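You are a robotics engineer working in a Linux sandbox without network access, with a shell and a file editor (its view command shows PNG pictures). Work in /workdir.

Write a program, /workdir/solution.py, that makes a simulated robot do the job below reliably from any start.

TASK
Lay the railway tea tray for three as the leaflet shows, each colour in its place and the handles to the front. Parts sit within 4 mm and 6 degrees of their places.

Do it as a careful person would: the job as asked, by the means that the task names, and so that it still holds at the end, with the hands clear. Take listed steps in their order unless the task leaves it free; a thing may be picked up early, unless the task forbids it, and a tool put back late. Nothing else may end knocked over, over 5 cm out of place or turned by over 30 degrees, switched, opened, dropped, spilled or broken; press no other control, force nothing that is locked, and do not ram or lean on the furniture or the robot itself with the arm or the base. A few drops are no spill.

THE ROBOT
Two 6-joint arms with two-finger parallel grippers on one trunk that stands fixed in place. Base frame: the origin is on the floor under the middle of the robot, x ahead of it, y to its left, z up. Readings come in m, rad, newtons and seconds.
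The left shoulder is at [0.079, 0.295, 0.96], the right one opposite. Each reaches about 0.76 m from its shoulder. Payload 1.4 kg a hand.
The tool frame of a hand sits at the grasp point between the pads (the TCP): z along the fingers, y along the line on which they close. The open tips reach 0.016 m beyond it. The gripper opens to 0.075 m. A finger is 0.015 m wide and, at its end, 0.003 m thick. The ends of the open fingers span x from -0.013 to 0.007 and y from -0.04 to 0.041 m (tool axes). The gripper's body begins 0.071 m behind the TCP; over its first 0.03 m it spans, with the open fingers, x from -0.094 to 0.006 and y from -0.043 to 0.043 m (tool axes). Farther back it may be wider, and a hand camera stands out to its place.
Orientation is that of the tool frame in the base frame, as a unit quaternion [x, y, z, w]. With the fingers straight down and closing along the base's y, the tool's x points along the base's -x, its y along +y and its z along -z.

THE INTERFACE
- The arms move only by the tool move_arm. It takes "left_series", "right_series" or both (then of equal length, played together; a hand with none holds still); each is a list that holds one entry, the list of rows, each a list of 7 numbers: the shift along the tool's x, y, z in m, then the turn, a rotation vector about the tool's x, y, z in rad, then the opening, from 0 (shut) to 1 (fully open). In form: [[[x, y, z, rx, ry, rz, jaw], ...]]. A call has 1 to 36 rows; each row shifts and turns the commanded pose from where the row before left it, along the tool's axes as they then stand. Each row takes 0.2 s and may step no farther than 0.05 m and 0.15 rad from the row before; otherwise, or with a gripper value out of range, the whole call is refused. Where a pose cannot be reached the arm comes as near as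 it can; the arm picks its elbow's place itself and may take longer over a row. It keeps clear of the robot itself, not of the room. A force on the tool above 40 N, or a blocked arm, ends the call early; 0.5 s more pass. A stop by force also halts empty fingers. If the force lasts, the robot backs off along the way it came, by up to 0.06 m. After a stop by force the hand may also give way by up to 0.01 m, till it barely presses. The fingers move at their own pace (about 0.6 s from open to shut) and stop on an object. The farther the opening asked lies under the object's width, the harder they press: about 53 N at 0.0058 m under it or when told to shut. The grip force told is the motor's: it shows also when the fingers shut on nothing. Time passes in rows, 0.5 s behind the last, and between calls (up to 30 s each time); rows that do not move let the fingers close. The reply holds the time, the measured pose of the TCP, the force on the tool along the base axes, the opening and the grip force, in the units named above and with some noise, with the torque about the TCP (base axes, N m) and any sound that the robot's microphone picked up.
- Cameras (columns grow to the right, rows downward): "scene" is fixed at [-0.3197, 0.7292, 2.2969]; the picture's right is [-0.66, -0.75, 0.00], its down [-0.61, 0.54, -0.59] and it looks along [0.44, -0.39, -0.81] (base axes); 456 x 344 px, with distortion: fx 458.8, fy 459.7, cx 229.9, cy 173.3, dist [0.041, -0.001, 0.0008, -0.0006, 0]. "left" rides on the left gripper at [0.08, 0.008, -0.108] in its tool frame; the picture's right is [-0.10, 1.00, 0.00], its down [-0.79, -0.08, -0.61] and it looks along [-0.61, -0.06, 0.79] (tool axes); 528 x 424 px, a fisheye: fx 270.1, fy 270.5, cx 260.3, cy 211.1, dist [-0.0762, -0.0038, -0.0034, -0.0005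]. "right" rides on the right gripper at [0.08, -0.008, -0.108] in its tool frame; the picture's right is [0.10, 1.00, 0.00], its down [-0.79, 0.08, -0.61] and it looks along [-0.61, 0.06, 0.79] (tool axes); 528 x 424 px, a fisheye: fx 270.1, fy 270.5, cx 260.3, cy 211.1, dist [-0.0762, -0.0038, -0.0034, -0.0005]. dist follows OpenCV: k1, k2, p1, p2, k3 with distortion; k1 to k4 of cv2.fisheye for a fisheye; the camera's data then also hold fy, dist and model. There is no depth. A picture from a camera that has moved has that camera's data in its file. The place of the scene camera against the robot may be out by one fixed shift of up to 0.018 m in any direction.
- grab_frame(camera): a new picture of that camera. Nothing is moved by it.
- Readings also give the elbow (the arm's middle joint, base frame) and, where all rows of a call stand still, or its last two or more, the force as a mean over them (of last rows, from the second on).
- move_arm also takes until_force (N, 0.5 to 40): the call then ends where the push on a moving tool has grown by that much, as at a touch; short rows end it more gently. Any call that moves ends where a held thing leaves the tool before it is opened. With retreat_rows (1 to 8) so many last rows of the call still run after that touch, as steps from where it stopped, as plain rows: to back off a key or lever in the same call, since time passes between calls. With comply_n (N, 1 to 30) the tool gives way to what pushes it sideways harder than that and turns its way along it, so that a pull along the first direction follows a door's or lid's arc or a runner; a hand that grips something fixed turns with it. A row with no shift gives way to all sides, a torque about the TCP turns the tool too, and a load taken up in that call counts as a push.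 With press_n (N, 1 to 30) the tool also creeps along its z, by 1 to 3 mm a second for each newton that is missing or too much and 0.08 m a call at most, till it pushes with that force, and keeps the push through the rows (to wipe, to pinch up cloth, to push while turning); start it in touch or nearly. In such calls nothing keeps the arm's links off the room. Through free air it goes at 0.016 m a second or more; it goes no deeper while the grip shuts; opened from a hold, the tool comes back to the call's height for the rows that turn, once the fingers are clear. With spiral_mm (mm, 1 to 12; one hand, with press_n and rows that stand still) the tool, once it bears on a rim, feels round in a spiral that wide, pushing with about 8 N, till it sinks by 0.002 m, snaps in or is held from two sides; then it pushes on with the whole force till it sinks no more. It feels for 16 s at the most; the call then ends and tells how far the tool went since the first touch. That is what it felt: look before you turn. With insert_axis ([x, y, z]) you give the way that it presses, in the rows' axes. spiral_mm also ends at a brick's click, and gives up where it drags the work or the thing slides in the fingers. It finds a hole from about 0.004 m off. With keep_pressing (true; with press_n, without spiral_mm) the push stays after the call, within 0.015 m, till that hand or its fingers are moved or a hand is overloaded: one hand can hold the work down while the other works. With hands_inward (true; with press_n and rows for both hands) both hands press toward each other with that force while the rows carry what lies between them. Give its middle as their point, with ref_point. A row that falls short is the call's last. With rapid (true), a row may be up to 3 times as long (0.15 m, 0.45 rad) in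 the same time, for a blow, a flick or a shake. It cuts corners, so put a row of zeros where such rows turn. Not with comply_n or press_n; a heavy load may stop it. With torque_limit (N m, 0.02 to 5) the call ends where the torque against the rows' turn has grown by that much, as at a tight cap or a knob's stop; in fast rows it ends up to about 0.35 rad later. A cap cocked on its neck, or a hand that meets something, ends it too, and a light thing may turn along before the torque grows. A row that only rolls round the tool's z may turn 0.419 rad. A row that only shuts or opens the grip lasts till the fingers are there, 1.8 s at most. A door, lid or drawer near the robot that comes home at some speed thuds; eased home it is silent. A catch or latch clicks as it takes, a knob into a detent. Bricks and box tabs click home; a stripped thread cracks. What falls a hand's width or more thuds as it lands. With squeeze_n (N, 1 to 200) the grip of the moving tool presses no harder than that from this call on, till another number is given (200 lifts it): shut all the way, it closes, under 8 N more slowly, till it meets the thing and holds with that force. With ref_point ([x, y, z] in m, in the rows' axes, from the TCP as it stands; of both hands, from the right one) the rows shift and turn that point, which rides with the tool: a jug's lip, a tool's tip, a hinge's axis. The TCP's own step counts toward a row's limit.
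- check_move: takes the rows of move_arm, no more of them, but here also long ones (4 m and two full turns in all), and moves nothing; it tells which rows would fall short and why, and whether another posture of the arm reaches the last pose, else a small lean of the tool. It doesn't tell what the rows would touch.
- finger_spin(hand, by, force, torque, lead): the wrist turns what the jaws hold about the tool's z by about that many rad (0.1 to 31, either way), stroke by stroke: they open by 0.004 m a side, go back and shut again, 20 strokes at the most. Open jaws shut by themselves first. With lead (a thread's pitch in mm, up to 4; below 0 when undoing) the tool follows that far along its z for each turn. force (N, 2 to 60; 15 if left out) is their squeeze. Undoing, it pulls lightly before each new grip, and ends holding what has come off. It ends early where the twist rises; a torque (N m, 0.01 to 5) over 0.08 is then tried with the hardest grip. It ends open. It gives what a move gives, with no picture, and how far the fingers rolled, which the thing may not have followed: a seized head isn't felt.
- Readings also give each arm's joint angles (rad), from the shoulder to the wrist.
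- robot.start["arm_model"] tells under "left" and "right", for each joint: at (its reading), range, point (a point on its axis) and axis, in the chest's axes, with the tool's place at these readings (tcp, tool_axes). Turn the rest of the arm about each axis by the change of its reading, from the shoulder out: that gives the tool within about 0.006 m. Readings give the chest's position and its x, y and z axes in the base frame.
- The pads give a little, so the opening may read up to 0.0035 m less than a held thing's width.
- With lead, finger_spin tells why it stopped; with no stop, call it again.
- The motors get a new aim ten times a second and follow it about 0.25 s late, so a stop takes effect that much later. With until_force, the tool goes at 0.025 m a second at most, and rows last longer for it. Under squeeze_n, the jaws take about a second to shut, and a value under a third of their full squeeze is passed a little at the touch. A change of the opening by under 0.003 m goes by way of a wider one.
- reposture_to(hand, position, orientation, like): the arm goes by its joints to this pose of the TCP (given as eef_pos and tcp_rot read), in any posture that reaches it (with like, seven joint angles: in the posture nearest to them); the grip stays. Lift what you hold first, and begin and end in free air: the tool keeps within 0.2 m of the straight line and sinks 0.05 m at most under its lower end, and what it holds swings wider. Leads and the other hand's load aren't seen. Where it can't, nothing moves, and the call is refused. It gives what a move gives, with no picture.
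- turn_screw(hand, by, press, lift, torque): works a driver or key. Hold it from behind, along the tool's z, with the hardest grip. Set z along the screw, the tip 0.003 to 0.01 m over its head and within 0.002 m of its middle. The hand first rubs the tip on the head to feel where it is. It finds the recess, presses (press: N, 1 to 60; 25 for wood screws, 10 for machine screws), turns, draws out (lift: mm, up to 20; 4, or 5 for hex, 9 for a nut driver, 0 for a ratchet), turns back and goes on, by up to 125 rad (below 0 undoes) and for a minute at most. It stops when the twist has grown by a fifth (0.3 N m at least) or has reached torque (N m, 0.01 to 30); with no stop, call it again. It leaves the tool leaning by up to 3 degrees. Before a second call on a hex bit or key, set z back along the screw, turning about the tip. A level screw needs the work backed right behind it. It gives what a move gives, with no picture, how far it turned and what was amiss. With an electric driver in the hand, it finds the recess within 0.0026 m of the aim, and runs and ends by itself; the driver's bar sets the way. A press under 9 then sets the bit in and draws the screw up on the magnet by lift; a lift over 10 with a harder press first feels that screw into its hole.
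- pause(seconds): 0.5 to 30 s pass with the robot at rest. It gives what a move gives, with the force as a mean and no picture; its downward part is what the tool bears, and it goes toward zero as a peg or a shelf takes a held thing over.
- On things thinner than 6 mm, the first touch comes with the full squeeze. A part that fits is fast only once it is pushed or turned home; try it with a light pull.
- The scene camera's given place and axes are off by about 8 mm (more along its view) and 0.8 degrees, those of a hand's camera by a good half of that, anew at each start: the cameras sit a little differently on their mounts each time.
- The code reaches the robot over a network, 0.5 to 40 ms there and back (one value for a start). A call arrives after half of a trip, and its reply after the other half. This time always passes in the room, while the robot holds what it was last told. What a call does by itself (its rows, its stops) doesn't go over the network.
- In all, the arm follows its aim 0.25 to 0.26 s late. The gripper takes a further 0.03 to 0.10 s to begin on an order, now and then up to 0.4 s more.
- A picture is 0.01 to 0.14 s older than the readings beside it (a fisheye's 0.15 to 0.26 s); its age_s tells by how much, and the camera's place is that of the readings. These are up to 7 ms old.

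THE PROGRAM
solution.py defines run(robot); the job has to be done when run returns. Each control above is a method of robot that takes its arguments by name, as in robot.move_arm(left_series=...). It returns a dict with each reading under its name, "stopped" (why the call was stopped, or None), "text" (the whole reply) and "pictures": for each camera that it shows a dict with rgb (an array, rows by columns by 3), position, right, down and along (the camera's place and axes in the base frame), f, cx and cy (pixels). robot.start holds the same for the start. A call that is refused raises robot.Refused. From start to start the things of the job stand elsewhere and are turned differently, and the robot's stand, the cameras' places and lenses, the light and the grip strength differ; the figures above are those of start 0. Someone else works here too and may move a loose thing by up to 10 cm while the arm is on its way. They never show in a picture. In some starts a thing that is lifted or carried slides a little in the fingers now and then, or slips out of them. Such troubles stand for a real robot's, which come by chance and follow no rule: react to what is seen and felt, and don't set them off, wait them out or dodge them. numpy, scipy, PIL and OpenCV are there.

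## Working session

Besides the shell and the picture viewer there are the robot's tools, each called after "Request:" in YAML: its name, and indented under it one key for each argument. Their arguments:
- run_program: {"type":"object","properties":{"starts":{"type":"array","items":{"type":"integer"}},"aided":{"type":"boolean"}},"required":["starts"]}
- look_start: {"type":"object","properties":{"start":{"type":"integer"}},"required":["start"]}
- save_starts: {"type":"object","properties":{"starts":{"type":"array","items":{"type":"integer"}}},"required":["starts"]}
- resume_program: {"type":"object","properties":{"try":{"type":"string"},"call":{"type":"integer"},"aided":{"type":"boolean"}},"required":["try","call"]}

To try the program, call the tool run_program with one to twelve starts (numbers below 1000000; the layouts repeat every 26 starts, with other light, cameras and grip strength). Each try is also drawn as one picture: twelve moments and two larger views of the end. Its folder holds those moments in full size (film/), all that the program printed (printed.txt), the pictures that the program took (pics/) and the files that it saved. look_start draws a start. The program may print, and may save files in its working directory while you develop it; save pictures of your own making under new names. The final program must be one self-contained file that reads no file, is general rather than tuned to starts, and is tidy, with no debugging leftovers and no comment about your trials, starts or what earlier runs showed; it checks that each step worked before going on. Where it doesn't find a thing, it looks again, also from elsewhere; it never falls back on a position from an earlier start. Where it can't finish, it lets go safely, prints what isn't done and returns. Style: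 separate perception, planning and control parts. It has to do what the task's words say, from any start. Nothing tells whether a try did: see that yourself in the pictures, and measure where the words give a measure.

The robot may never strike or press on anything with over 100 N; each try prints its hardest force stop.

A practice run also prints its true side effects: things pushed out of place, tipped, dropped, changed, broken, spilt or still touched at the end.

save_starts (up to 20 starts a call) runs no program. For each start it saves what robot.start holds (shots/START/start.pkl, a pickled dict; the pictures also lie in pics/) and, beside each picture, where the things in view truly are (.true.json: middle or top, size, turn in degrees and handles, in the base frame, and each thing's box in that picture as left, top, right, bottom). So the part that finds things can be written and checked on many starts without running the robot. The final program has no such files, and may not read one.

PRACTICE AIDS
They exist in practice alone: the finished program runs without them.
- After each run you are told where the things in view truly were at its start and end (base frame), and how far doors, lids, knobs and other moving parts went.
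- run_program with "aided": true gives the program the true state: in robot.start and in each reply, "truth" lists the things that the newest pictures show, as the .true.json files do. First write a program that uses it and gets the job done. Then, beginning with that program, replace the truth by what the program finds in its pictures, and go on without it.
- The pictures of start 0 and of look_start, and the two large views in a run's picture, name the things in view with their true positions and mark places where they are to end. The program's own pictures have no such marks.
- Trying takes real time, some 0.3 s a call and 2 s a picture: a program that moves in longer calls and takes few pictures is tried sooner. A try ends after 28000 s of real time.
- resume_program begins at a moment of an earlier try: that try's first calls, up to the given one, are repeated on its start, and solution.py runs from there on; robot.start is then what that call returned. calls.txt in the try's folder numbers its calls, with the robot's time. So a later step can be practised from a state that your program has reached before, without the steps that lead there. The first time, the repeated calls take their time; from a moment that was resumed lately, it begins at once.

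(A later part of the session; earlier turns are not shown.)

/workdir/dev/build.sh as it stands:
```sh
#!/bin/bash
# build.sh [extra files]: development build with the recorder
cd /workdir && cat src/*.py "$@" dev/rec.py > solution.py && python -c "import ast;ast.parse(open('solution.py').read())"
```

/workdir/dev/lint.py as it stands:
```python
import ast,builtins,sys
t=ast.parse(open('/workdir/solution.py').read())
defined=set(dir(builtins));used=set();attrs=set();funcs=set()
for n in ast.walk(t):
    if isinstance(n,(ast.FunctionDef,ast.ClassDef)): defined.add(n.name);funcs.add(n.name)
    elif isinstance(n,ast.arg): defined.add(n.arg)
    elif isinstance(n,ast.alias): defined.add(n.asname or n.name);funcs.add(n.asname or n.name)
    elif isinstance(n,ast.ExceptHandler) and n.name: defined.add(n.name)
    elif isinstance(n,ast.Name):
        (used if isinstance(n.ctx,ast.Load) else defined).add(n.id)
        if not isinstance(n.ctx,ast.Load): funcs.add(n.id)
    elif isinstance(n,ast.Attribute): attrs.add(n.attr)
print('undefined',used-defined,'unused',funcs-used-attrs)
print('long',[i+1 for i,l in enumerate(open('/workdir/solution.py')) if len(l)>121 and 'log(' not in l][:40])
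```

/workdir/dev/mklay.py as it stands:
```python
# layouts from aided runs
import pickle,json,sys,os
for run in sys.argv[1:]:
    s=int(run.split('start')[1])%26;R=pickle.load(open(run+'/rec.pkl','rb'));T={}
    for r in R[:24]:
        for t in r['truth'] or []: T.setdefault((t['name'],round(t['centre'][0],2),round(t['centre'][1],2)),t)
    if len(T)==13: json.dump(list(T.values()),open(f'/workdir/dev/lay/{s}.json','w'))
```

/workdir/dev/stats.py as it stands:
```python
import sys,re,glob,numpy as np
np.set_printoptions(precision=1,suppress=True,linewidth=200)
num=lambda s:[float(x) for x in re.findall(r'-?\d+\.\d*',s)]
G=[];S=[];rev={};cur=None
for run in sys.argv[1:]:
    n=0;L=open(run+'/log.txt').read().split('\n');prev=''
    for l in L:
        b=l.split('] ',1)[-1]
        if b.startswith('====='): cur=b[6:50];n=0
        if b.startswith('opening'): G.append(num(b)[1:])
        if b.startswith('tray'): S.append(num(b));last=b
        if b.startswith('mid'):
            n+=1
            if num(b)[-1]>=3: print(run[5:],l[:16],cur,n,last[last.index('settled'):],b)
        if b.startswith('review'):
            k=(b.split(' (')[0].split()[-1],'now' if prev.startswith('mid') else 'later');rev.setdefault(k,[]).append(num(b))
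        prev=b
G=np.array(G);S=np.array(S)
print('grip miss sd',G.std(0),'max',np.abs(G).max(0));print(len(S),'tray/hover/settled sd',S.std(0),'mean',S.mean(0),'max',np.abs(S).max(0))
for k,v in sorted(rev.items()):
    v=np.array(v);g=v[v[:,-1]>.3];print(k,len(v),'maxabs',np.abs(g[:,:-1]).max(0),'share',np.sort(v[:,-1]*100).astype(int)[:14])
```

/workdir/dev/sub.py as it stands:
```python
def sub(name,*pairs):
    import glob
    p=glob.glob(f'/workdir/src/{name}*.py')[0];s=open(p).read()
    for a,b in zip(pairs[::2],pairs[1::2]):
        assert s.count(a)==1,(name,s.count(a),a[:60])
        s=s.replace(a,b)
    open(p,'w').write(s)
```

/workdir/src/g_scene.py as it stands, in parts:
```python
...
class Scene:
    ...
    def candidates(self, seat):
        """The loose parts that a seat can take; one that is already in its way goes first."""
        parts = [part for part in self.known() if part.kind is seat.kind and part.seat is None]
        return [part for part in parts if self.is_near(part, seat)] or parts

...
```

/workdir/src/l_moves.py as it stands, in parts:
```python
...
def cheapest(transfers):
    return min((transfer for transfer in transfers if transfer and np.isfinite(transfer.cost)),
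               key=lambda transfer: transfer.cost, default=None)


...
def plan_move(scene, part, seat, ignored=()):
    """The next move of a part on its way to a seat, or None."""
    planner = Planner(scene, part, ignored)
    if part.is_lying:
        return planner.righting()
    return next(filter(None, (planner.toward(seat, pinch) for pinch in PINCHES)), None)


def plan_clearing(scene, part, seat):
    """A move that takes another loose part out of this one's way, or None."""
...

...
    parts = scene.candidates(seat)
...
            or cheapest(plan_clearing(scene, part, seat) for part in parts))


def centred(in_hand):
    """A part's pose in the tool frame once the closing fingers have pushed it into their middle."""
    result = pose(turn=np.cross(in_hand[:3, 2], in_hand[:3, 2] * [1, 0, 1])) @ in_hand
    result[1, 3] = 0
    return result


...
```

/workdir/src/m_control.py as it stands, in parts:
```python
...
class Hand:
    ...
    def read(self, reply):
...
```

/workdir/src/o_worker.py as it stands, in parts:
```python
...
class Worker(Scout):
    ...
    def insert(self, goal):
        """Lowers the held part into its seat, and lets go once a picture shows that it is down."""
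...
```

Request:
run_program:
  starts: [4,10,1,2,3,5]
  aided: true

```text
start 4: the program crashed; ended at 79 s after 52 calls; force stops 0; side effects: none; picture: runs/017_start4/film.png
truly, at the start (base frame, m): silver glass holder middle [0.216, -0.188, 0.768], turned 7.0 degrees; tea glass middle [0.498, 0.154, 0.786], turned 78.0 degrees; green tea infuser middle [0.288, 0.392, 0.773], turned 135.0 degrees; brass glass holder middle [0.553, 0.345, 0.768], turned 116.0 degrees; tea glass middle [0.681, 0.188, 0.786], turned 92.0 degrees; black tea infuser middle [0.242, -0.317, 0.773], turned 76.0 degrees; copper glass holder middle [0.239, -0.424, 0.768], turned -9.0 degrees; tea glass middle [0.414, -0.264, 0.786], turned 105.0 degrees; red tea infuser middle [0.472, 0.246, 0.773], turned -167.0 degrees; sugar pot middle [0.281, -0.529, 0.766], turned -99.0 degrees; sugar pot lid middle [0.266, 0.172, 0.756], turned -139.0 degrees; well tray middle [0.37, -0.05, 0.753], turned -90.0 degrees; leaflet middle [0.679, -0.102, 0.873], turned -85.0 degrees
truly, at the end (base frame, m): silver glass holder middle [0.216, -0.188, 0.768], turned 7.0 degrees; tea glass middle [0.498, 0.154, 0.786], turned 78.0 degrees; green tea infuser middle [0.288, 0.392, 0.773], turned 135.0 degrees; brass glass holder middle [0.553, 0.345, 0.768], turned 116.0 degrees; tea glass middle [0.681, 0.188, 0.786], turned 92.0 degrees; black tea infuser middle [0.242, -0.317, 0.773], turned 76.0 degrees; copper glass holder middle [0.239, -0.424, 0.768], turned -9.0 degrees; tea glass middle [0.414, -0.264, 0.786], turned 105.0 degrees; red tea infuser middle [0.472, 0.246, 0.773], turned -167.0 degrees; sugar pot middle [0.281, -0.529, 0.766], turned -99.0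 degrees; sugar pot lid middle [0.266, 0.172, 0.756], turned -139.0 degrees
Traceback (most recent call last):
  File "solution.py", line 2052, in run
    try: _run(_Robot(robot))
         ~~~~^^^^^^^^^^^^^^^
  File "solution.py", line 2010, in run
    fill(worker, seat)
    ~~~~^^^^^^^^^^^^^^
  File "solution.py", line 1984, in fill
    transfer = next_move(scene, seat) if scene.is_open(seat) else None
               ^^^^^^^^^
NameError: name 'next_move' is not defined

start 10: the program crashed; ended at 77 s after 52 calls; force stops 0; side effects: none; picture: runs/017_start10/film.png
truly, at the start (base frame, m): silver glass holder middle [0.462, -0.162, 0.768], turned -63.0 degrees; tea glass middle [0.821, 0.33, 0.786], turned -129.0 degrees; green tea infuser middle [0.469, 0.48, 0.773], turned -60.0 degrees; brass glass holder middle [0.403, 0.133, 0.768], turned 101.0 degrees; tea glass middle [0.556, 0.328, 0.786], turned -80.0 degrees; black tea infuser middle [0.58, -0.186, 0.773], turned -1.0 degrees; copper glass holder middle [0.492, -0.273, 0.768], turned 95.0 degrees; tea glass middle [0.4, 0.021, 0.786], turned 86.0 degrees; red tea infuser middle [0.645, 0.421, 0.773], turned 2.0 degrees; sugar pot middle [0.613, -0.373, 0.766], turned 104.0 degrees; sugar pot lid middle [0.448, 0.28, 0.756], turned -58.0 degrees
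truly, at the end (base frame, m): silver glass holder middle [0.462, -0.162, 0.768], turned -63.0 degrees; tea glass middle [0.821, 0.33, 0.786], turned -129.0 degrees; green tea infuser middle [0.469, 0.48, 0.773], turned -60.0 degrees; brass glass holder middle [0.403, 0.133, 0.768], turned 101.0 degrees; tea glass middle [0.556, 0.328, 0.786], turned -80.0 degrees; black tea infuser middle [0.58, -0.186, 0.773], turned -1.0 degrees; copper glass holder middle [0.492, -0.273, 0.768], turned 95.0 degrees; tea glass middle [0.4, 0.021, 0.786], turned 86.0 degrees; red tea infuser middle [0.645, 0.421, 0.773], turned 2.0 degrees; sugar pot middle [0.613, -0.373, 0.766], turned 104.0 degrees; sugar pot lid middle [0.448, 0.28, 0.756], turned -58.0 degrees
Traceback (most recent call last):
  File "solution.py", line 2052, in run
    try: _run(_Robot(robot))
         ~~~~^^^^^^^^^^^^^^^
  File "solution.py", line 2010, in run
    fill(worker, seat)
    ~~~~^^^^^^^^^^^^^^
  File "solution.py", line 1984, in fill
    transfer = next_move(scene, seat) if scene.is_open(seat) else None
               ^^^^^^^^^
NameError: name 'next_move' is not defined

start 1: the program crashed; ended at 78 s after 52 calls; force stops 0; side effects: none; picture: runs/017_start1/film.png
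truly, at the start (base frame, m): silver glass holder middle [0.435, -0.253, 0.768], turned 157.0 degrees; tea glass middle [0.569, 0.261, 0.786], turned 134.0 degrees; green tea infuser middle [0.329, 0.276, 0.773], turned -32.0 degrees; brass glass holder middle [0.424, 0.357, 0.768], turned 12.0 degrees; tea glass middle [0.724, 0.309, 0.786], turned -142.0 degrees; black tea infuser middle [0.56, -0.299, 0.773], turned 37.0 degrees; copper glass holder middle [0.407, -0.422, 0.768], turned 88.0 degrees; tea glass middle [0.548, -0.182, 0.786], turned -61.0 degrees; red tea infuser middle [0.313, 0.168, 0.773], turned 144.0 degrees; sugar pot middle [0.315, -0.149, 0.766], turned 179.0 degrees; sugar pot lid middle [0.694, 0.442, 0.756], turned -153.0 degrees; well tray middle [0.47, 0.05, 0.753], turned -90.0 degrees
truly, at the end (base frame, m): silver glass holder middle [0.435, -0.253, 0.768], turned 157.0 degrees; tea glass middle [0.569, 0.261, 0.786], turned 134.0 degrees; green tea infuser middle [0.329, 0.276, 0.773], turned -32.0 degrees; brass glass holder middle [0.424, 0.357, 0.768], turned 12.0 degrees; tea glass middle [0.724, 0.309, 0.786], turned -142.0 degrees; black tea infuser middle [0.56, -0.299, 0.773], turned 37.0 degrees; copper glass holder middle [0.407, -0.422, 0.768], turned 88.0 degrees; tea glass middle [0.548, -0.182, 0.786], turned -61.0 degrees; red tea infuser middle [0.313, 0.168, 0.773], turned 144.0 degrees; sugar pot middle [0.315, -0.149, 0.766], turned 179.0 degrees; sugar pot lid middle [0.694, 0.442, 0.756], turned -153.0 degrees
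Traceback (most recent call last):
  File "solution.py", line 2052, in run
    try: _run(_Robot(robot))
         ~~~~^^^^^^^^^^^^^^^
  File "solution.py", line 2010, in run
    fill(worker, seat)
    ~~~~^^^^^^^^^^^^^^
  File "solution.py", line 1984, in fill
    transfer = next_move(scene, seat) if scene.is_open(seat) else None
               ^^^^^^^^^
NameError: name 'next_move' is not defined

start 2: the program crashed; ended at 78 s after 52 calls; force stops 0; side effects: none; picture: runs/017_start2/film.png
truly, at the start (base frame, m): silver glass holder middle [0.48, -0.247, 0.768], turned 98.0 degrees; tea glass middle [0.616, 0.288, 0.786], turned -177.0 degrees; green tea infuser middle [0.439, 0.247, 0.773], turned -11.0 degrees; brass glass holder middle [0.337, 0.351, 0.768], turned 39.0 degrees; tea glass middle [0.618, 0.389, 0.786], turned -169.0 degrees; black tea infuser middle [0.59, -0.17, 0.773], turned -66.0 degrees; copper glass holder middle [0.349, -0.355, 0.768], turned 166.0 degrees; tea glass middle [0.501, -0.43, 0.786], turned 113.0 degrees; red tea infuser middle [0.519, 0.361, 0.773], turned -117.0 degrees; sugar pot middle [0.607, -0.406, 0.766], turned -54.0 degrees; sugar pot lid middle [0.522, 0.526, 0.756], turned 101.0 degrees; well tray middle [0.47, 0.05, 0.753], turned -90.0 degrees
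truly, at the end (base frame, m): silver glass holder middle [0.48, -0.247, 0.768], turned 98.0 degrees; tea glass middle [0.616, 0.288, 0.786], turned -177.0 degrees; green tea infuser middle [0.439, 0.247, 0.773], turned -11.0 degrees; brass glass holder middle [0.337, 0.351, 0.768], turned 39.0 degrees; tea glass middle [0.618, 0.389, 0.786], turned -169.0 degrees; black tea infuser middle [0.59, -0.17, 0.773], turned -66.0 degrees; copper glass holder middle [0.349, -0.355, 0.768], turned 166.0 degrees; tea glass middle [0.501, -0.43, 0.786], turned 113.0 degrees; red tea infuser middle [0.519, 0.361, 0.773], turned -117.0 degrees; sugar pot middle [0.607, -0.406, 0.766], turned -54.0 degrees; sugar pot lid middle [0.522, 0.526, 0.756], turned 101.0 degrees
Traceback (most recent call last):
  File "solution.py", line 2052, in run
    try: _run(_Robot(robot))
         ~~~~^^^^^^^^^^^^^^^
  File "solution.py", line 2010, in run
    fill(worker, seat)
    ~~~~^^^^^^^^^^^^^^
  File "solution.py", line 1984, in fill
    transfer = next_move(scene, seat) if scene.is_open(seat) else None
               ^^^^^^^^^
NameError: name 'next_move' is not defined

start 3: the program crashed; ended at 77 s after 52 calls; force stops 0; side effects: none; picture: runs/017_start3/film.png
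truly, at the start (base frame, m): silver glass holder middle [0.281, 0.012, 0.768], turned -85.0 degrees; tea glass middle [0.38, 0.466, 0.786], turned 69.0 degrees; green tea infuser middle [0.652, 0.383, 0.773], turned 31.0 degrees; brass glass holder middle [0.309, 0.238, 0.768], turned -10.0 degrees; tea glass middle [0.515, 0.285, 0.786], turned -118.0 degrees; black tea infuser middle [0.365, -0.382, 0.773], turned -165.0 degrees; copper glass holder middle [0.376, -0.181, 0.768], turned -13.0 degrees; tea glass middle [0.599, -0.194, 0.786], turned -91.0 degrees; red tea infuser middle [0.45, 0.378, 0.773], turned 97.0 degrees; sugar pot middle [0.498, -0.341, 0.766], turned -103.0 degrees; sugar pot lid middle [0.617, 0.554, 0.756], turned 51.0 degrees; well tray middle [0.47, 0.05, 0.753], turned -90.0 degrees
truly, at the end (base frame, m): silver glass holder middle [0.281, 0.012, 0.768], turned -85.0 degrees; tea glass middle [0.38, 0.466, 0.786], turned 69.0 degrees; green tea infuser middle [0.652, 0.383, 0.773], turned 31.0 degrees; brass glass holder middle [0.309, 0.238, 0.768], turned -10.0 degrees; tea glass middle [0.515, 0.285, 0.786], turned -118.0 degrees; black tea infuser middle [0.365, -0.382, 0.773], turned -165.0 degrees; copper glass holder middle [0.376, -0.181, 0.768], turned -13.0 degrees; tea glass middle [0.599, -0.194, 0.786], turned -91.0 degrees; red tea infuser middle [0.45, 0.378, 0.773], turned 97.0 degrees; sugar pot middle [0.498, -0.341, 0.766], turned -103.0 degrees; sugar pot lid middle [0.617, 0.554, 0.756], turned 51.0 degrees
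Traceback (most recent call last):
  File "solution.py", line 2052, in run
    try: _run(_Robot(robot))
         ~~~~^^^^^^^^^^^^^^^
  File "solution.py", line 2010, in run
    fill(worker, seat)
    ~~~~^^^^^^^^^^^^^^
  File "solution.py", line 1984, in fill
    transfer = next_move(scene, seat) if scene.is_open(seat) else None
               ^^^^^^^^^
NameError: name 'next_move' is not defined

start 5: the program crashed; ended at 78 s after 52 calls; force stops 0; side effects: none; picture: runs/017_start5/film.png
truly, at the start (base frame, m): silver glass holder middle [0.36, -0.005, 0.768], turned -23.0 degrees; tea glass middle [0.702, 0.306, 0.786], turned -26.0 degrees; green tea infuser middle [0.504, 0.301, 0.773], turned 128.0 degrees; brass glass holder middle [0.448, 0.469, 0.768], turned -64.0 degrees; tea glass middle [0.561, 0.202, 0.786], turned -56.0 degrees; black tea infuser middle [0.534, -0.456, 0.773], turned 157.0 degrees; copper glass holder middle [0.598, -0.231, 0.768], turned -179.0 degrees; tea glass middle [0.755, -0.279, 0.786], turned 78.0 degrees; red tea infuser middle [0.413, 0.243, 0.773], turned 102.0 degrees; sugar pot middle [0.386, -0.382, 0.766], turned 173.0 degrees; sugar pot lid middle [0.378, 0.34, 0.756], turned 168.0 degrees; well tray middle [0.52, 0.0, 0.753], turned -90.0 degrees
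truly, at the end (base frame, m): silver glass holder middle [0.36, -0.005, 0.768], turned -23.0 degrees; tea glass middle [0.702, 0.306, 0.786], turned -26.0 degrees; green tea infuser middle [0.504, 0.301, 0.773], turned 128.0 degrees; brass glass holder middle [0.448, 0.469, 0.768], turned -64.0 degrees; tea glass middle [0.561, 0.202, 0.786], turned -56.0 degrees; black tea infuser middle [0.534, -0.456, 0.773], turned 157.0 degrees; copper glass holder middle [0.598, -0.231, 0.768], turned -179.0 degrees; tea glass middle [0.755, -0.279, 0.786], turned 78.0 degrees; red tea infuser middle [0.413, 0.243, 0.773], turned 102.0 degrees; sugar pot middle [0.386, -0.382, 0.766], turned 173.0 degrees; sugar pot lid middle [0.378, 0.34, 0.756], turned 168.0 degrees
Traceback (most recent call last):
  File "solution.py", line 2052, in run
    try: _run(_Robot(robot))
         ~~~~^^^^^^^^^^^^^^^
  File "solution.py", line 2010, in run
    fill(worker, seat)
    ~~~~^^^^^^^^^^^^^^
  File "solution.py", line 1984, in fill
    transfer = next_move(scene, seat) if scene.is_open(seat) else None
               ^^^^^^^^^
NameError: name 'next_move' is not defined
```

```bash
cd /workdir && grep -n "def next_move" src/*.py; python - <<'E'
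import sys;sys.path.insert(0,'/workdir/dev')
from sub import sub
if 'def next_move' not in open('/workdir/src/l_moves.py').read():
    sub('l_','''def centred(in_hand):''','''def next_move(scene, seat):
    """The best move toward filling a seat, or None if no part for it is seen within reach."""
    parts = scene.candidates(seat)
    return (cheapest(plan_move(scene, part, seat) for part in parts)
            or cheapest(plan_clearing(scene, part, seat) for part in parts))


def centred(in_hand):''')
E
bash dev/build.sh && python dev/lint.py | head -1; python dev/mklay.py runs/017_start*; ls dev/lay; grep -c found runs/017_start*/log.txt
```

```text
undefined set() unused {'__getattr__', '_'}
0.json
1.json
10.json
2.json
20.json
22.json
3.json
4.json
5.json
runs/017_start1/log.txt:11
runs/017_start10/log.txt:11
runs/017_start2/log.txt:11
runs/017_start3/log.txt:11
runs/017_start4/log.txt:11
runs/017_start5/log.txt:11
```

Request:
run_program:
  starts: [4,10,1,2,3,5]
  aided: true

```text
start 4: the program ran to its end; ended at 780 s after 506 calls; force stops 0; side effects: none; picture: runs/018_start4/film.png
truly, at the start (base frame, m): silver glass holder middle [0.216, -0.188, 0.768], turned 7.0 degrees; tea glass middle [0.498, 0.154, 0.786], turned 78.0 degrees; green tea infuser middle [0.288, 0.392, 0.773], turned 135.0 degrees; brass glass holder middle [0.553, 0.345, 0.768], turned 116.0 degrees; tea glass middle [0.681, 0.188, 0.786], turned 92.0 degrees; black tea infuser middle [0.242, -0.317, 0.773], turned 76.0 degrees; copper glass holder middle [0.239, -0.424, 0.768], turned -9.0 degrees; tea glass middle [0.414, -0.264, 0.786], turned 105.0 degrees; red tea infuser middle [0.472, 0.246, 0.773], turned -167.0 degrees; sugar pot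 middle [0.281, -0.529, 0.766], turned -99.0 degrees; sugar pot lid middle [0.266, 0.172, 0.756], turned -139.0 degrees; well tray middle [0.37, -0.05, 0.753], turned -90.0 degrees; leaflet middle [0.679, -0.102, 0.873], turned -85.0 degrees
truly, at the end (base frame, m): silver glass holder middle [0.33, 0.043, 0.778], turned -90.0 degrees; tea glass middle [0.344, -0.049, 0.805], turned 48.0 degrees; green tea infuser middle [0.345, 0.041, 0.828], turned 35.0 degrees; brass glass holder middle [0.33, -0.05, 0.778], turned -89.0 degrees; tea glass middle [0.345, -0.142, 0.805], turned 101.0 degrees; black tea infuser middle [0.344, -0.048, 0.828], turned 166.0 degrees; copper glass holder middle [0.331, -0.142, 0.778], turned -90.0 degrees; tea glass middle [0.345, 0.043, 0.805], turned 148.0 degrees; red tea infuser middle [0.345, -0.143, 0.828], turned 143.0 degrees; sugar pot middle [0.423, -0.096, 0.776], turned -48.0 degrees; sugar pot lid middle [0.424, -0.095, 0.81], turned 147.0 degrees

start 10: the program ran to its end; ended at 719 s after 476 calls; force stops 0; side effects: none; picture: runs/018_start10/film.png
truly, at the start (base frame, m): silver glass holder middle [0.462, -0.162, 0.768], turned -63.0 degrees; tea glass middle [0.821, 0.33, 0.786], turned -129.0 degrees; green tea infuser middle [0.469, 0.48, 0.773], turned -60.0 degrees; brass glass holder middle [0.403, 0.133, 0.768], turned 101.0 degrees; tea glass middle [0.556, 0.328, 0.786], turned -80.0 degrees; black tea infuser middle [0.58, -0.186, 0.773], turned -1.0 degrees; copper glass holder middle [0.492, -0.273, 0.768], turned 95.0 degrees; tea glass middle [0.4, 0.021, 0.786], turned 86.0 degrees; red tea infuser middle [0.645, 0.421, 0.773], turned 2.0 degrees; sugar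 pot middle [0.613, -0.373, 0.766], turned 104.0 degrees; sugar pot lid middle [0.448, 0.28, 0.756], turned -58.0 degrees
truly, at the end (base frame, m): silver glass holder middle [0.529, 0.141, 0.778], turned -90.0 degrees; tea glass middle [0.545, -0.043, 0.805], turned -158.0 degrees; green tea infuser middle [0.544, 0.14, 0.828], turned -119.0 degrees; brass glass holder middle [0.529, 0.051, 0.778], turned -90.0 degrees; tea glass middle [0.544, 0.05, 0.805], turned -129.0 degrees; black tea infuser middle [0.544, 0.049, 0.828], turned 29.0 degrees; copper glass holder middle [0.53, -0.041, 0.778], turned -90.0 degrees; tea glass middle [0.544, 0.141, 0.805], turned 96.0 degrees; red tea infuser middle [0.545, -0.042, 0.828], turned -67.0 degrees; sugar pot middle [0.623, 0.004, 0.776], turned 134.0 degrees; sugar pot lid middle [0.623, 0.005, 0.81], turned -87.0 degrees

start 1: the program ran to its end; ended at 721 s after 492 calls; force stops 0; side effects: none; picture: runs/018_start1/film.png
truly, at the start (base frame, m): silver glass holder middle [0.435, -0.253, 0.768], turned 157.0 degrees; tea glass middle [0.569, 0.261, 0.786], turned 134.0 degrees; green tea infuser middle [0.329, 0.276, 0.773], turned -32.0 degrees; brass glass holder middle [0.424, 0.357, 0.768], turned 12.0 degrees; tea glass middle [0.724, 0.309, 0.786], turned -142.0 degrees; black tea infuser middle [0.56, -0.299, 0.773], turned 37.0 degrees; copper glass holder middle [0.407, -0.422, 0.768], turned 88.0 degrees; tea glass middle [0.548, -0.182, 0.786], turned -61.0 degrees; red tea infuser middle [0.313, 0.168, 0.773], turned 144.0 degrees; sugar pot middle [0.315, -0.149, 0.766], turned 179.0 degrees; sugar pot lid middle [0.694, 0.442, 0.756], turned -153.0 degrees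; well tray middle [0.47, 0.05, 0.753], turned -90.0 degrees
truly, at the end (base frame, m): silver glass holder middle [0.43, 0.143, 0.778], turned -90.0 degrees; tea glass middle [0.445, 0.142, 0.805], turned 115.0 degrees; green tea infuser middle [0.444, 0.141, 0.828], turned -42.0 degrees; brass glass holder middle [0.43, 0.05, 0.778], turned -89.0 degrees; tea glass middle [0.443, -0.041, 0.805], turned 179.0 degrees; black tea infuser middle [0.443, 0.051, 0.828], turned 87.0 degrees; copper glass holder middle [0.429, -0.041, 0.778], turned -90.0 degrees; tea glass middle [0.444, 0.051, 0.805], turned -41.0 degrees; red tea infuser middle [0.442, -0.041, 0.828], turned 134.0 degrees; sugar pot middle [0.523, 0.004, 0.776], turned -151.0 degrees; sugar pot lid middle [0.523, 0.004, 0.81], turned 167.0 degrees

start 2: the program ran to its end; ended at 676 s after 454 calls; force stops 0; side effects: none; picture: runs/018_start2/film.png
truly, at the start (base frame, m): silver glass holder middle [0.48, -0.247, 0.768], turned 98.0 degrees; tea glass middle [0.616, 0.288, 0.786], turned -177.0 degrees; green tea infuser middle [0.439, 0.247, 0.773], turned -11.0 degrees; brass glass holder middle [0.337, 0.351, 0.768], turned 39.0 degrees; tea glass middle [0.618, 0.389, 0.786], turned -169.0 degrees; black tea infuser middle [0.59, -0.17, 0.773], turned -66.0 degrees; copper glass holder middle [0.349, -0.355, 0.768], turned 166.0 degrees; tea glass middle [0.501, -0.43, 0.786], turned 113.0 degrees; red tea infuser middle [0.519, 0.361, 0.773], turned -117.0 degrees; sugar pot middle [0.607, -0.406, 0.766], turned -54.0 degrees; sugar pot lid middle [0.522, 0.526, 0.756], turned 101.0 degrees; well tray middle [0.47, 0.05, 0.753], turned -90.0 degrees
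truly, at the end (base frame, m): silver glass holder middle [0.43, 0.142, 0.778], turned -90.0 degrees; tea glass middle [0.445, 0.141, 0.805], turned 140.0 degrees; green tea infuser middle [0.444, 0.141, 0.828], turned -21.0 degrees; brass glass holder middle [0.43, 0.049, 0.778], turned -90.0 degrees; tea glass middle [0.445, 0.05, 0.805], turned 121.0 degrees; black tea infuser middle [0.445, 0.05, 0.828], turned -27.0 degrees; copper glass holder middle [0.43, -0.041, 0.778], turned -90.0 degrees; tea glass middle [0.444, -0.041, 0.805], turned -168.0 degrees; red tea infuser middle [0.444, -0.04, 0.828], turned 172.0 degrees; sugar pot middle [0.523, 0.005, 0.776], turned -4.0 degrees; sugar pot lid middle [0.523, 0.005, 0.81], turned 41.0 degrees

start 3: the program ran to its end; ended at 576 s after 395 calls; force stops 0; side effects: none; picture: runs/018_start3/film.png
truly, at the start (base frame, m): silver glass holder middle [0.281, 0.012, 0.768], turned -85.0 degrees; tea glass middle [0.38, 0.466, 0.786], turned 69.0 degrees; green tea infuser middle [0.652, 0.383, 0.773], turned 31.0 degrees; brass glass holder middle [0.309, 0.238, 0.768], turned -10.0 degrees; tea glass middle [0.515, 0.285, 0.786], turned -118.0 degrees; black tea infuser middle [0.365, -0.382, 0.773], turned -165.0 degrees; copper glass holder middle [0.376, -0.181, 0.768], turned -13.0 degrees; tea glass middle [0.599, -0.194, 0.786], turned -91.0 degrees; red tea infuser middle [0.45, 0.378, 0.773], turned 97.0 degrees; sugar pot middle [0.498, -0.341, 0.766], turned -103.0 degrees; sugar pot lid middle [0.617, 0.554, 0.756], turned 51.0 degrees; well tray middle [0.47, 0.05, 0.753], turned -90.0 degrees
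truly, at the end (base frame, m): silver glass holder middle [0.43, 0.141, 0.778], turned -90.0 degrees; tea glass middle [0.445, 0.14, 0.805], turned 23.0 degrees; green tea infuser middle [0.444, 0.14, 0.828], turned -19.0 degrees; brass glass holder middle [0.429, 0.05, 0.778], turned -90.0 degrees; tea glass middle [0.444, 0.051, 0.805], turned -178.0 degrees; black tea infuser middle [0.444, 0.051, 0.828], turned -95.0 degrees; copper glass holder middle [0.43, -0.041, 0.778], turned -90.0 degrees; tea glass middle [0.445, -0.042, 0.805], turned -50.0 degrees; red tea infuser middle [0.444, -0.042, 0.828], turned 28.0 degrees; sugar pot middle [0.523, 0.005, 0.776], turned -32.0 degrees; sugar pot lid middle [0.523, 0.006, 0.81], turned 2.0 degrees

start 5: the program ran to its end; ended at 649 s after 436 calls; force stops 0; side effects: none; picture: runs/018_start5/film.png
truly, at the start (base frame, m): silver glass holder middle [0.36, -0.005, 0.768], turned -23.0 degrees; tea glass middle [0.702, 0.306, 0.786], turned -26.0 degrees; green tea infuser middle [0.504, 0.301, 0.773], turned 128.0 degrees; brass glass holder middle [0.448, 0.469, 0.768], turned -64.0 degrees; tea glass middle [0.561, 0.202, 0.786], turned -56.0 degrees; black tea infuser middle [0.534, -0.456, 0.773], turned 157.0 degrees; copper glass holder middle [0.598, -0.231, 0.768], turned -179.0 degrees; tea glass middle [0.755, -0.279, 0.786], turned 78.0 degrees; red tea infuser middle [0.413, 0.243, 0.773], turned 102.0 degrees; sugar pot middle [0.386, -0.382, 0.766], turned 173.0 degrees; sugar pot lid middle [0.378, 0.34, 0.756], turned 168.0 degrees; well tray middle [0.52, 0.0, 0.753], turned -90.0 degrees
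truly, at the end (base frame, m): silver glass holder middle [0.48, 0.092, 0.778], turned -90.0 degrees; tea glass middle [0.494, -0.001, 0.805], turned -76.0 degrees; green tea infuser middle [0.495, 0.091, 0.828], turned 60.0 degrees; brass glass holder middle [0.48, 0.0, 0.778], turned -90.0 degrees; tea glass middle [0.495, 0.092, 0.805], turned -78.0 degrees; black tea infuser middle [0.494, 0.001, 0.828], turned -143.0 degrees; copper glass holder middle [0.48, -0.091, 0.778], turned -90.0 degrees; tea glass middle [0.495, -0.091, 0.805], turned 115.0 degrees; red tea infuser middle [0.495, -0.092, 0.828], turned 61.0 degrees; sugar pot middle [0.573, -0.045, 0.776], turned -147.0 degrees; sugar pot lid middle [0.573, -0.044, 0.81], turned 128.0 degrees
```

```bash
cd /workdir; for s in 4 10 1 2 3 5; do echo "-- $s"; grep "PRINT\|missing\|LYING" runs/018_start$s/log.txt | cut -c1-130; done; python dev/stats.py runs/018_start* | tail -30; cat dev/cmp.py
```

```text
-- 4
[ 151 #91 v36] PRINT Setback: stopped in row 10 (right hand): the held thing left the tool.
[ 155 #94 v36] missing lid
[ 231 #148 v52] PRINT Setback: the left arm fell short.
[ 524 #346 v113] PRINT Setback: the glass is no longer where it was.
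[ 524 #346 v113] missing glass
[ 529 #350 v115] PRINT Setback: no glass is seen within reach.
[ 529 #350 v115] missing glass
[ 780 #506 v167] PRINT The tray is laid.
-- 10
[ 240 #153 v54] PRINT Setback: the brass holder is no longer where it was.
[ 243 #154 v54] missing brass holder
[ 720 #476 v155] PRINT The tray is laid.
-- 1
[ 424 #277 v87] PRINT Setback: the glass is no longer where it was.
[ 426 #278 v87] missing glass
[ 722 #492 v156] PRINT The tray is laid.
-- 2
[ 267 #168 v54] PRINT Setback: stopped in row 9 (left hand): the held thing left the tool.
[ 272 #171 v54] missing silver holder
[ 676 #454 v143] PRINT The tray is laid.
-- 3
[ 104 #58 v25] PRINT Setback: the sugar pot is no longer where it was.
[ 106 #59 v25] missing sugar pot
[ 576 #395 v132] PRINT The tray is laid.
-- 5
[ 510 #337 v110] PRINT Setback: stopped in row 8 (left hand): the held thing left the tool.
[ 515 #340 v110] missing green infuser
[ 649 #436 v143] PRINT The tray is laid.
018_start1 [ 178 #112 v40]  lid (back well) left lean 46 cost 2.7 True [ 1 settled [-0.7  0.3 -0.8] mid [ 2.1 -0.8  3.9] down [ 3.7 -1.8  5.7] [ 2.4 -1.7  0.5] seen [ 2.4 -2.4  5.8] high 6.4
018_start1 [ 186 #119 v42]  lid (back well) left lean 46 cost 2.7 True [ 2 settled [-0.7  0.2 -0.4] mid [ 2.1 -1.7  3.3] down [ 3.6 -2.7  4.1] [ 3.5 -2.  -0.7] seen [ 3.5 -2.7  4.2] high 4.5
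018_start1 [ 198 #130 v44]  lid (back well) left lean 46 cost 2.7 True [ 3 settled [-0.3 -0.5  0.5] mid [ 1.8 -1.2  3.7] down [ 2.9 -2.1  5.2] [ 2.9 -2.1 -1.3] seen [ 2.9 -2.2  5.2] high 5.6
018_start1 [ 210 #140 v46]  lid (back well) left lean 46 cost 2.7 True [ 4 settled [-0.7  0.5 -0.8] mid [ 2.3 -1.7  3.7] down [ 3.1 -1.9  5.1] [ 3.9 -2.  -2.2] seen [ 3.1 -2.   5.1] high 5.4
018_start1 [ 218 #147 v48]  lid (back well) left lean 46 cost 2.7 True [ 5 settled [-0.2  0.4  1.4] mid [ 1.5 -2.2  2.7] down [ 3.2 -3.1  4.7] [ 3.1 -2.4 -0.4] seen [ 3.2 -3.1  4.7] high 5.1
018_start1 [ 233 #161 v50]  lid (back well) left lean 46 cost 2.7 True [ 6 settled [-0.  -0.3  1. ] mid [ 1.8 -3.1  3.5] down [ 2.6 -2.7  3.6] [ 3.3 -1.9 -1.3] seen [ 2.6 -2.7  3.6] high 4.1
018_start1 [ 582 #386 v122] glass (right well) right lean 20 cost 0.6 Tr 1 settled [ 0.1 -1.3 -0.5] mid [1.9 0.3 4.1] down [1.3 0.  3.8] [0.3 0.6 0.1] seen [ 0.2 -2.   5.3] high 4.9
018_start10 [ 129 #77 v31] m sugar pot (back well) right lean 46 cost 4.6 1 settled [0.4 0.4 0.9] mid [2.4 1.2 7.5] down [3.3 1.2 8.3] [ 4.5  3.1 -0.7] seen [3.5 1.3 8.3] high 9.3
018_start10 [ 323 #206 v71]  brass holder (middle well) left lean 30 cost 1 settled [-0.2 -0.1 -0.6] mid [ 3.2 -2.1  7.2] down [ 3.6 -2.4  8. ] [ 1.2 -0.6  0. ] seen [ 3.8 -2.5  7.8] high 8.4
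018_start10 [ 577 #378 v123] glass (right well) right lean 30 cost 1.3 Tr 1 settled [ 0.3 -0.3  0.4] mid [-1.1  1.6  2.1] down [-0.   1.1  3.8] [0.4 0.6 0.8] seen [-0.9  0.1  4.9] high 4.1
018_start2 [ 138 #86 v31] m sugar pot (back well) right lean 38 cost 4.0 1 settled [1.5 0.7 3.5] mid [ 0.4  0.1 12.7] down [ 1.2  0.3 13.9] [-2.2 -1.2 10.1] seen [3.7 1.7 7.1] high 8.0
018_start2 [ 315 #200 v64]  silver holder (left well) left lean 20 cost  1 settled [-0.5  0.  -0.5] mid [ 2.2 -3.8  7. ] down [ 4.2 -3.4  8.5] [2.  0.3 2.1] seen [ 4.8 -3.3  8.9] high 9.8
018_start3 [ 227 #148 v53]  silver holder (left well) left lean 10 cost  1 settled [0.6 0.7 0.8] mid [-0.3  0.8  6.3] down [-0.7  0.1  7. ] [ 1.6 -0.4  0.5] seen [ 0.7 -0.6  7.1] high 8.0
018_start4 [ 189 #121 v46]  lid (back well) right lean 20 cost 1.1 True  1 settled [-0.9 -0.4  0.4] mid [-0.4 -0.2  3. ] down [ 0.1 -0.   4. ] [1.3 1.1 1.6] seen [0.9 0.8 3.5] high 5.1
018_start5 [ 131 #78 v31] m sugar pot (back well) right lean 38 cost 3.7 1 settled [-0.1  0.2 -0.7] mid [0.5 0.2 6.9] down [0.8 0.7 7.5] [1.3 0.4 1.1] seen [0.8 0.8 7.5] high 7.7
018_start5 [ 222 #140 v51]  silver holder (left well) left lean 20 cost  1 settled [ 0.7 -0.2  0.1] mid [-0.3 -0.5  6.6] down [ 0.1 -0.7  7.5] [ 2.  -1.1  1.6] seen [ 0.1 -0.8  7.6] high 7.8
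grip miss sd [0.9 0.6 0.9 1.4 0.7 1.7] max [5.3 2.5 2.8 5.2 3.2 5.6]
80 tray/hover/settled sd [0.6 0.6 0.5 1.  0.9 1.7 0.7 0.6 0.9] mean [-0.1  0.1  0.6 -0.1  0.1 -0.3  0.1 -0.   0.1] max [1.5 2.7 2.  3.7 3.2 7.  1.9 1.9 3.5]
('glass', 'now') 18 maxabs [1.  1.4 2.2 1.7 1.3 0. ] share [64 66 69 70 75 76 76 76 76 76 77 78 80 81]
('holder', 'now') 18 maxabs [1.6 1.  1.7 0.7 0.7 0.7] share [62 66 66 67 69 71 74 74 74 74 76 77 77 77]
('infuser', 'later') 18 maxabs [2.7 2.3 0.9 0.6 0.6 0. ] share [72 75 75 78 83 84 86 86 87 87 90 90 90 92]
('infuser', 'now') 18 maxabs [2.8 2.7 0.9 0.6 0.6 0. ] share [63 70 71 71 75 78 78 80 80 80 81 82 84 84]
('lid', 'later') 6 maxabs [1.9 2.1 0.8 1.1 0.6 0. ] share [77 85 88 89 90 91]
('lid', 'now') 6 maxabs [2.1 1.9 1.4 1.  0.7 0. ] share [76 78 79 81 85 91]
('pot', 'now') 6 maxabs [1.6 1.4 1.  0.2 0.3 0. ] share [79 84 85 87 87 92]
# cmp.py run [first last]: per view, truth of parts on the tray (relative to their wells), when it changes
exec(open('/workdir/dev/layouts.py').read().split("if __name__")[0])
R=pickle.load(open(sys.argv[1]+'/rec.pkl','rb'));a,b=map(int,sys.argv[2:4]) if len(sys.argv)>2 else (0,9999)
tray=true_frame(next(t for r in R for t in r['truth'] if t['name']=='well tray'));last={}
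for i,r in enumerate(R[:b]):
    for t in r['truth']:
        if kind_of(t['name']):
            f=inverse(tray)@true_frame(t);w=min(WELLS,key=lambda w:length(f[:2,3]-WELLS[w]));d=f[:3,3]-[*WELLS[w],0]
            if length(d[:2])<.03 and d[2]<.062:
                v=np.r_[d*1e3,(t['yaw']+90)*('holder' in t['name']),t['tilt']];k=(t['name'],w)
                if k not in last or np.abs(last[k]-v).max()>1.1:
                    last[k]=v
                    if i>=a: print(i,t['name'][:9],w[0],v.round(1).tolist(),end=' | ')
```

View /workdir/runs/018_start4/film.png

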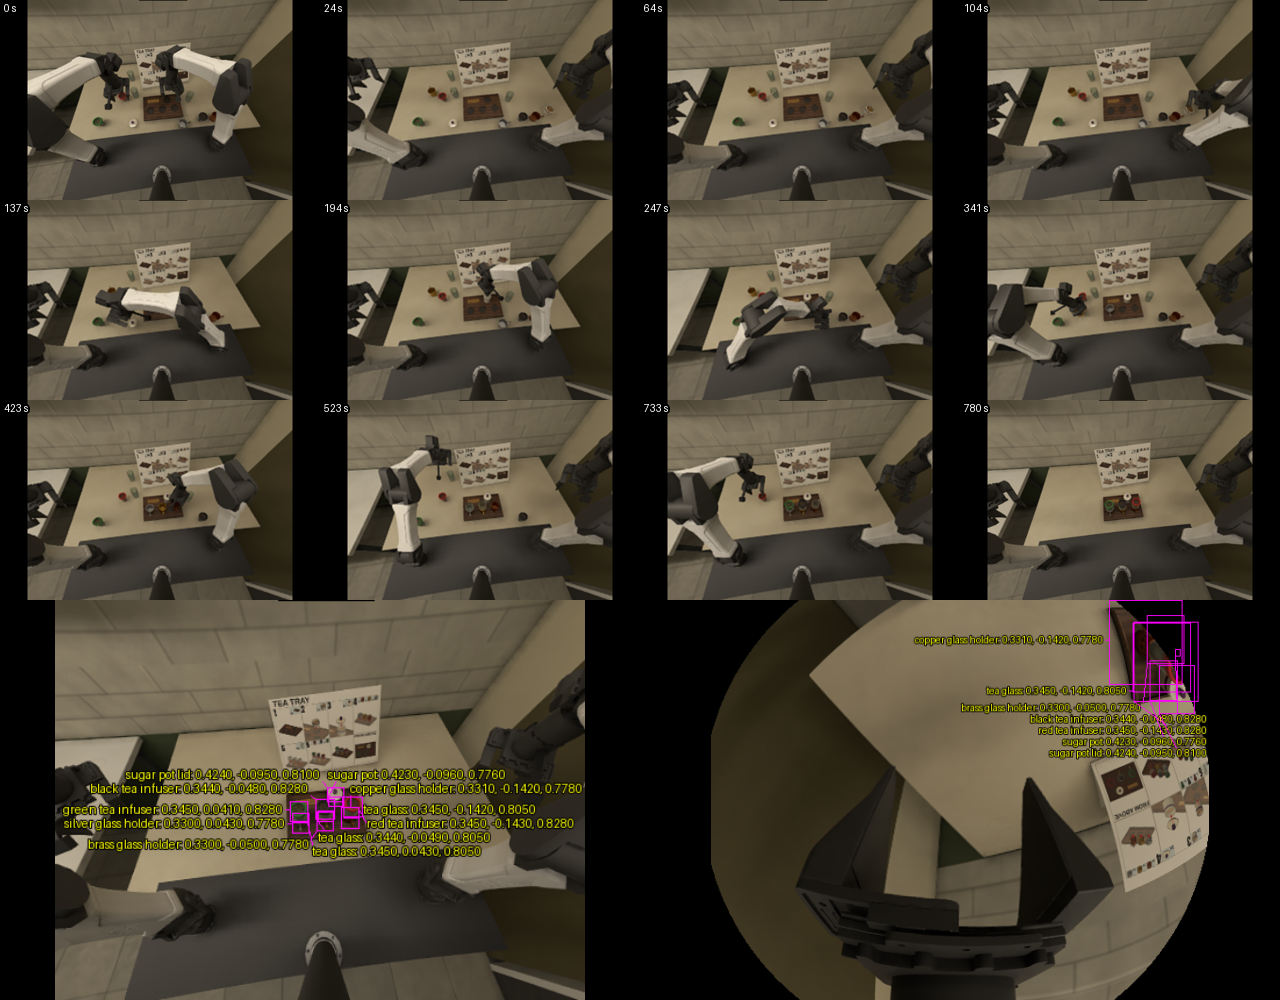

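```bash
cd /workdir && awk '/=====.*lid/{f=1} /=====.*silver/{f=0} f' runs/018_start1/log.txt | cut -c1-170 | head -24; grep "review sugar\|review lid" runs/018_start1/log.txt; python dev/cmp.py runs/018_start1 28 53; echo; sed -n '/\[ 5[12][0-9] /,/\[ 58[0-9] /p' runs/018_start4/log.txt | cut -c1-150 | head -32
```

```text
[ 140 #84 v32] ===== lid (back well) left lean 46 cost 2.7 True [689.2 446.8] [519.1   6.7]  
[ 144 #86 v33] aim [0.3 0.2 0.7] share 0.97 turn -0.0
[ 148 #89 v34] aim [0.1 0.2 0.5] share 0.92 turn -0.0
[ 150 #92 v35] aim [ 2.   0.5 -0.5] share 0.79 turn 0.0
[ 158 #97 v35] opening 16.5 [-0.5 -2.5 -2. ] [ 2.2 -1.7  0.9]
[ 158 #98 v36] held [17.3 -0.  25.8] change [-0.7 -0.1 -2.9] axis [-1.5 -0.3] share 0.74
[ 161 #100 v37] held [17.  0. 26.] change [0.3 0.1 0.1] axis [-1.7 -0.4] share 0.65
[ 166 #102 v38] held [17.1  0.  25.8] change [-0.2  0.1  0.1] axis [ 0.5 -0.2] share 0.71
[ 168 #104 v39] held [17.3 -0.  26.1] change [-0.  -0.  -0.3] axis [ 4.2 -2.4] share 0.63
[ 174 #109 v39] tray [-0.6  0.9  0.4] hover [ 0.1 -0.1  2.8] settled [-0.7  0.3 -0.8]
[ 178 #112 v40] held [17.8 -1.1 25.5] change [-1.2 -0.6  0.1] axis [0.5 1.4] share 0.81
[ 178 #112 v40] mid [ 2.1 -0.8  3.9] down [ 3.7 -1.8  5.7] [ 2.4 -1.7  0.5] seen [ 2.4 -2.4  5.8] high 6.4
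[ 179 #114 v41] held [17.9 -1.1 25.5] change [-0.1  0.  -0. ] axis [ 3.9 -2.1] share 0.78
[ 182 #116 v41] tray [-0.4  0.9  0.8] hover [-0.7  0.2 -0.4] settled [-0.7  0.2 -0.4]
[ 186 #119 v42] held [17.9 -1.2 25.4] change [-0.2  0.   0. ] axis [-0.8  0.6] share 0.80
[ 186 #119 v42] mid [ 2.1 -1.7  3.3] down [ 3.6 -2.7  4.1] [ 3.5 -2.  -0.7] seen [ 3.5 -2.7  4.2] high 4.5
[ 188 #121 v43] held [18.  -1.2 25.3] change [-0.   0.1  0. ] axis [ 3.5 -2.1] share 0.77
[ 194 #127 v43] tray [-0.4  0.9  1. ] hover [-1.   2.3 -1.4] settled [-0.3 -0.5  0.5]
[ 198 #130 v44] held [17.9 -1.2 25.4] change [ 0.1 -0.1 -0. ] axis [-0.8  0.5] share 0.81
[ 198 #130 v44] mid [ 1.8 -1.2  3.7] down [ 2.9 -2.1  5.2] [ 2.9 -2.1 -1.3] seen [ 2.9 -2.2  5.2] high 5.6
[ 200 #132 v45] held [18.  -1.2 25.3] change [-0.1  0.1  0. ] axis [ 3.7 -2.2] share 0.78
[ 206 #137 v45] tray [-0.5  0.7  0.9] hover [-0.9  0.8  0.4] settled [-0.7  0.5 -0.8]
[ 210 #140 v46] held [18.  -1.2 25.3] change [ 0. -0.  0.] axis [-0.8  0.4] share 0.80
[ 210 #140 v46] mid [ 2.3 -1.7  3.7] down [ 3.1 -1.9  5.1] [ 3.9 -2.  -2.2] seen [ 3.1 -2.   5.1] high 5.4
[ 138 #83 v32] review sugar pot (back well) [ 1.2 -0.5] z 0.5 [-0.1 -0.3 -0. ] share 0.92/174 True
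[ 237 #164 v51] review lid (back well) [ 1.9 -0.9] z 0.8 [ 0.2 -0.   0. ] share 0.79/91 True
[ 710 #485 v153] review lid (back well) [ 1.2 -0.4] z 0.3 [-0.8  0.5 -0. ] share 0.88/87 True
30 sugar pot b [-1.0, 1.0, 25.0, -0.0, 5.0] | 31 sugar pot b [1.0, 0.0, 10.0, -0.0, 0.0] | 40 sugar pot b [-1.0, 1.0, 60.0, 0.0, 1.0] | 51 sugar pot b [1.0, 0.0, 54.0, 0.0, 0.0] | 
[ 511 #337 v110] held [23.3 -0.2 74.7] change [ 0.2 -0.4 -0.1] axis [-0.1 -0. ] share 0.91
[ 511 #337 v110] mid [-0.4  0.5  0.8] down [-0.   0.5  0.8] [1.1 0.  0.5] seen [0.1 0.1 1.6] high 0.7
[ 514 #340 v111] review glass (middle well) [0.2 1.4] z 1.4 [1.2 0.5 0. ] share 0.88/94 True
[ 516 #341 v111] ===== glass (right well) left lean 46 cost 4.5 True [693.  188.6] [ 352.7 -140.9]  
[ 521 #343 v112] aim [-0.2  0.8  2.5] share 0.91 turn 0.0
[ 524 #346 v113] aim [-1.1  6.8  0.6] share 0.20 turn 0.0
[ 524 #346 v113] PRINT Setback: the glass is no longer where it was.
[ 524 #346 v113] missing glass
[ 529 #350 v115] found glass [747.8 621.6 765.6] tilt 87 share 0.54
[ 529 #350 v115] PRINT Setback: no glass is seen within reach.
[ 529 #350 v115] missing glass
[ 569 #360 v120] found glass [695.8 190.2 785.8] tilt 0 share 0.79
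[ 569 #360 v120] ===== glass (right well) left lean 54 cost 5.8 False [695.8 190.2] [ 333.5 -258.9]  
[ 574 #362 v121] aim [-3.9  0.6  1.8] share 0.91 turn 0.0
[ 577 #365 v122] aim [ 0.2 -0.3 -0.3] share 0.77 turn 0.0
[ 580 #368 v123] aim [-0.1  0.4 -0.5] share 0.86 turn -0.0
```

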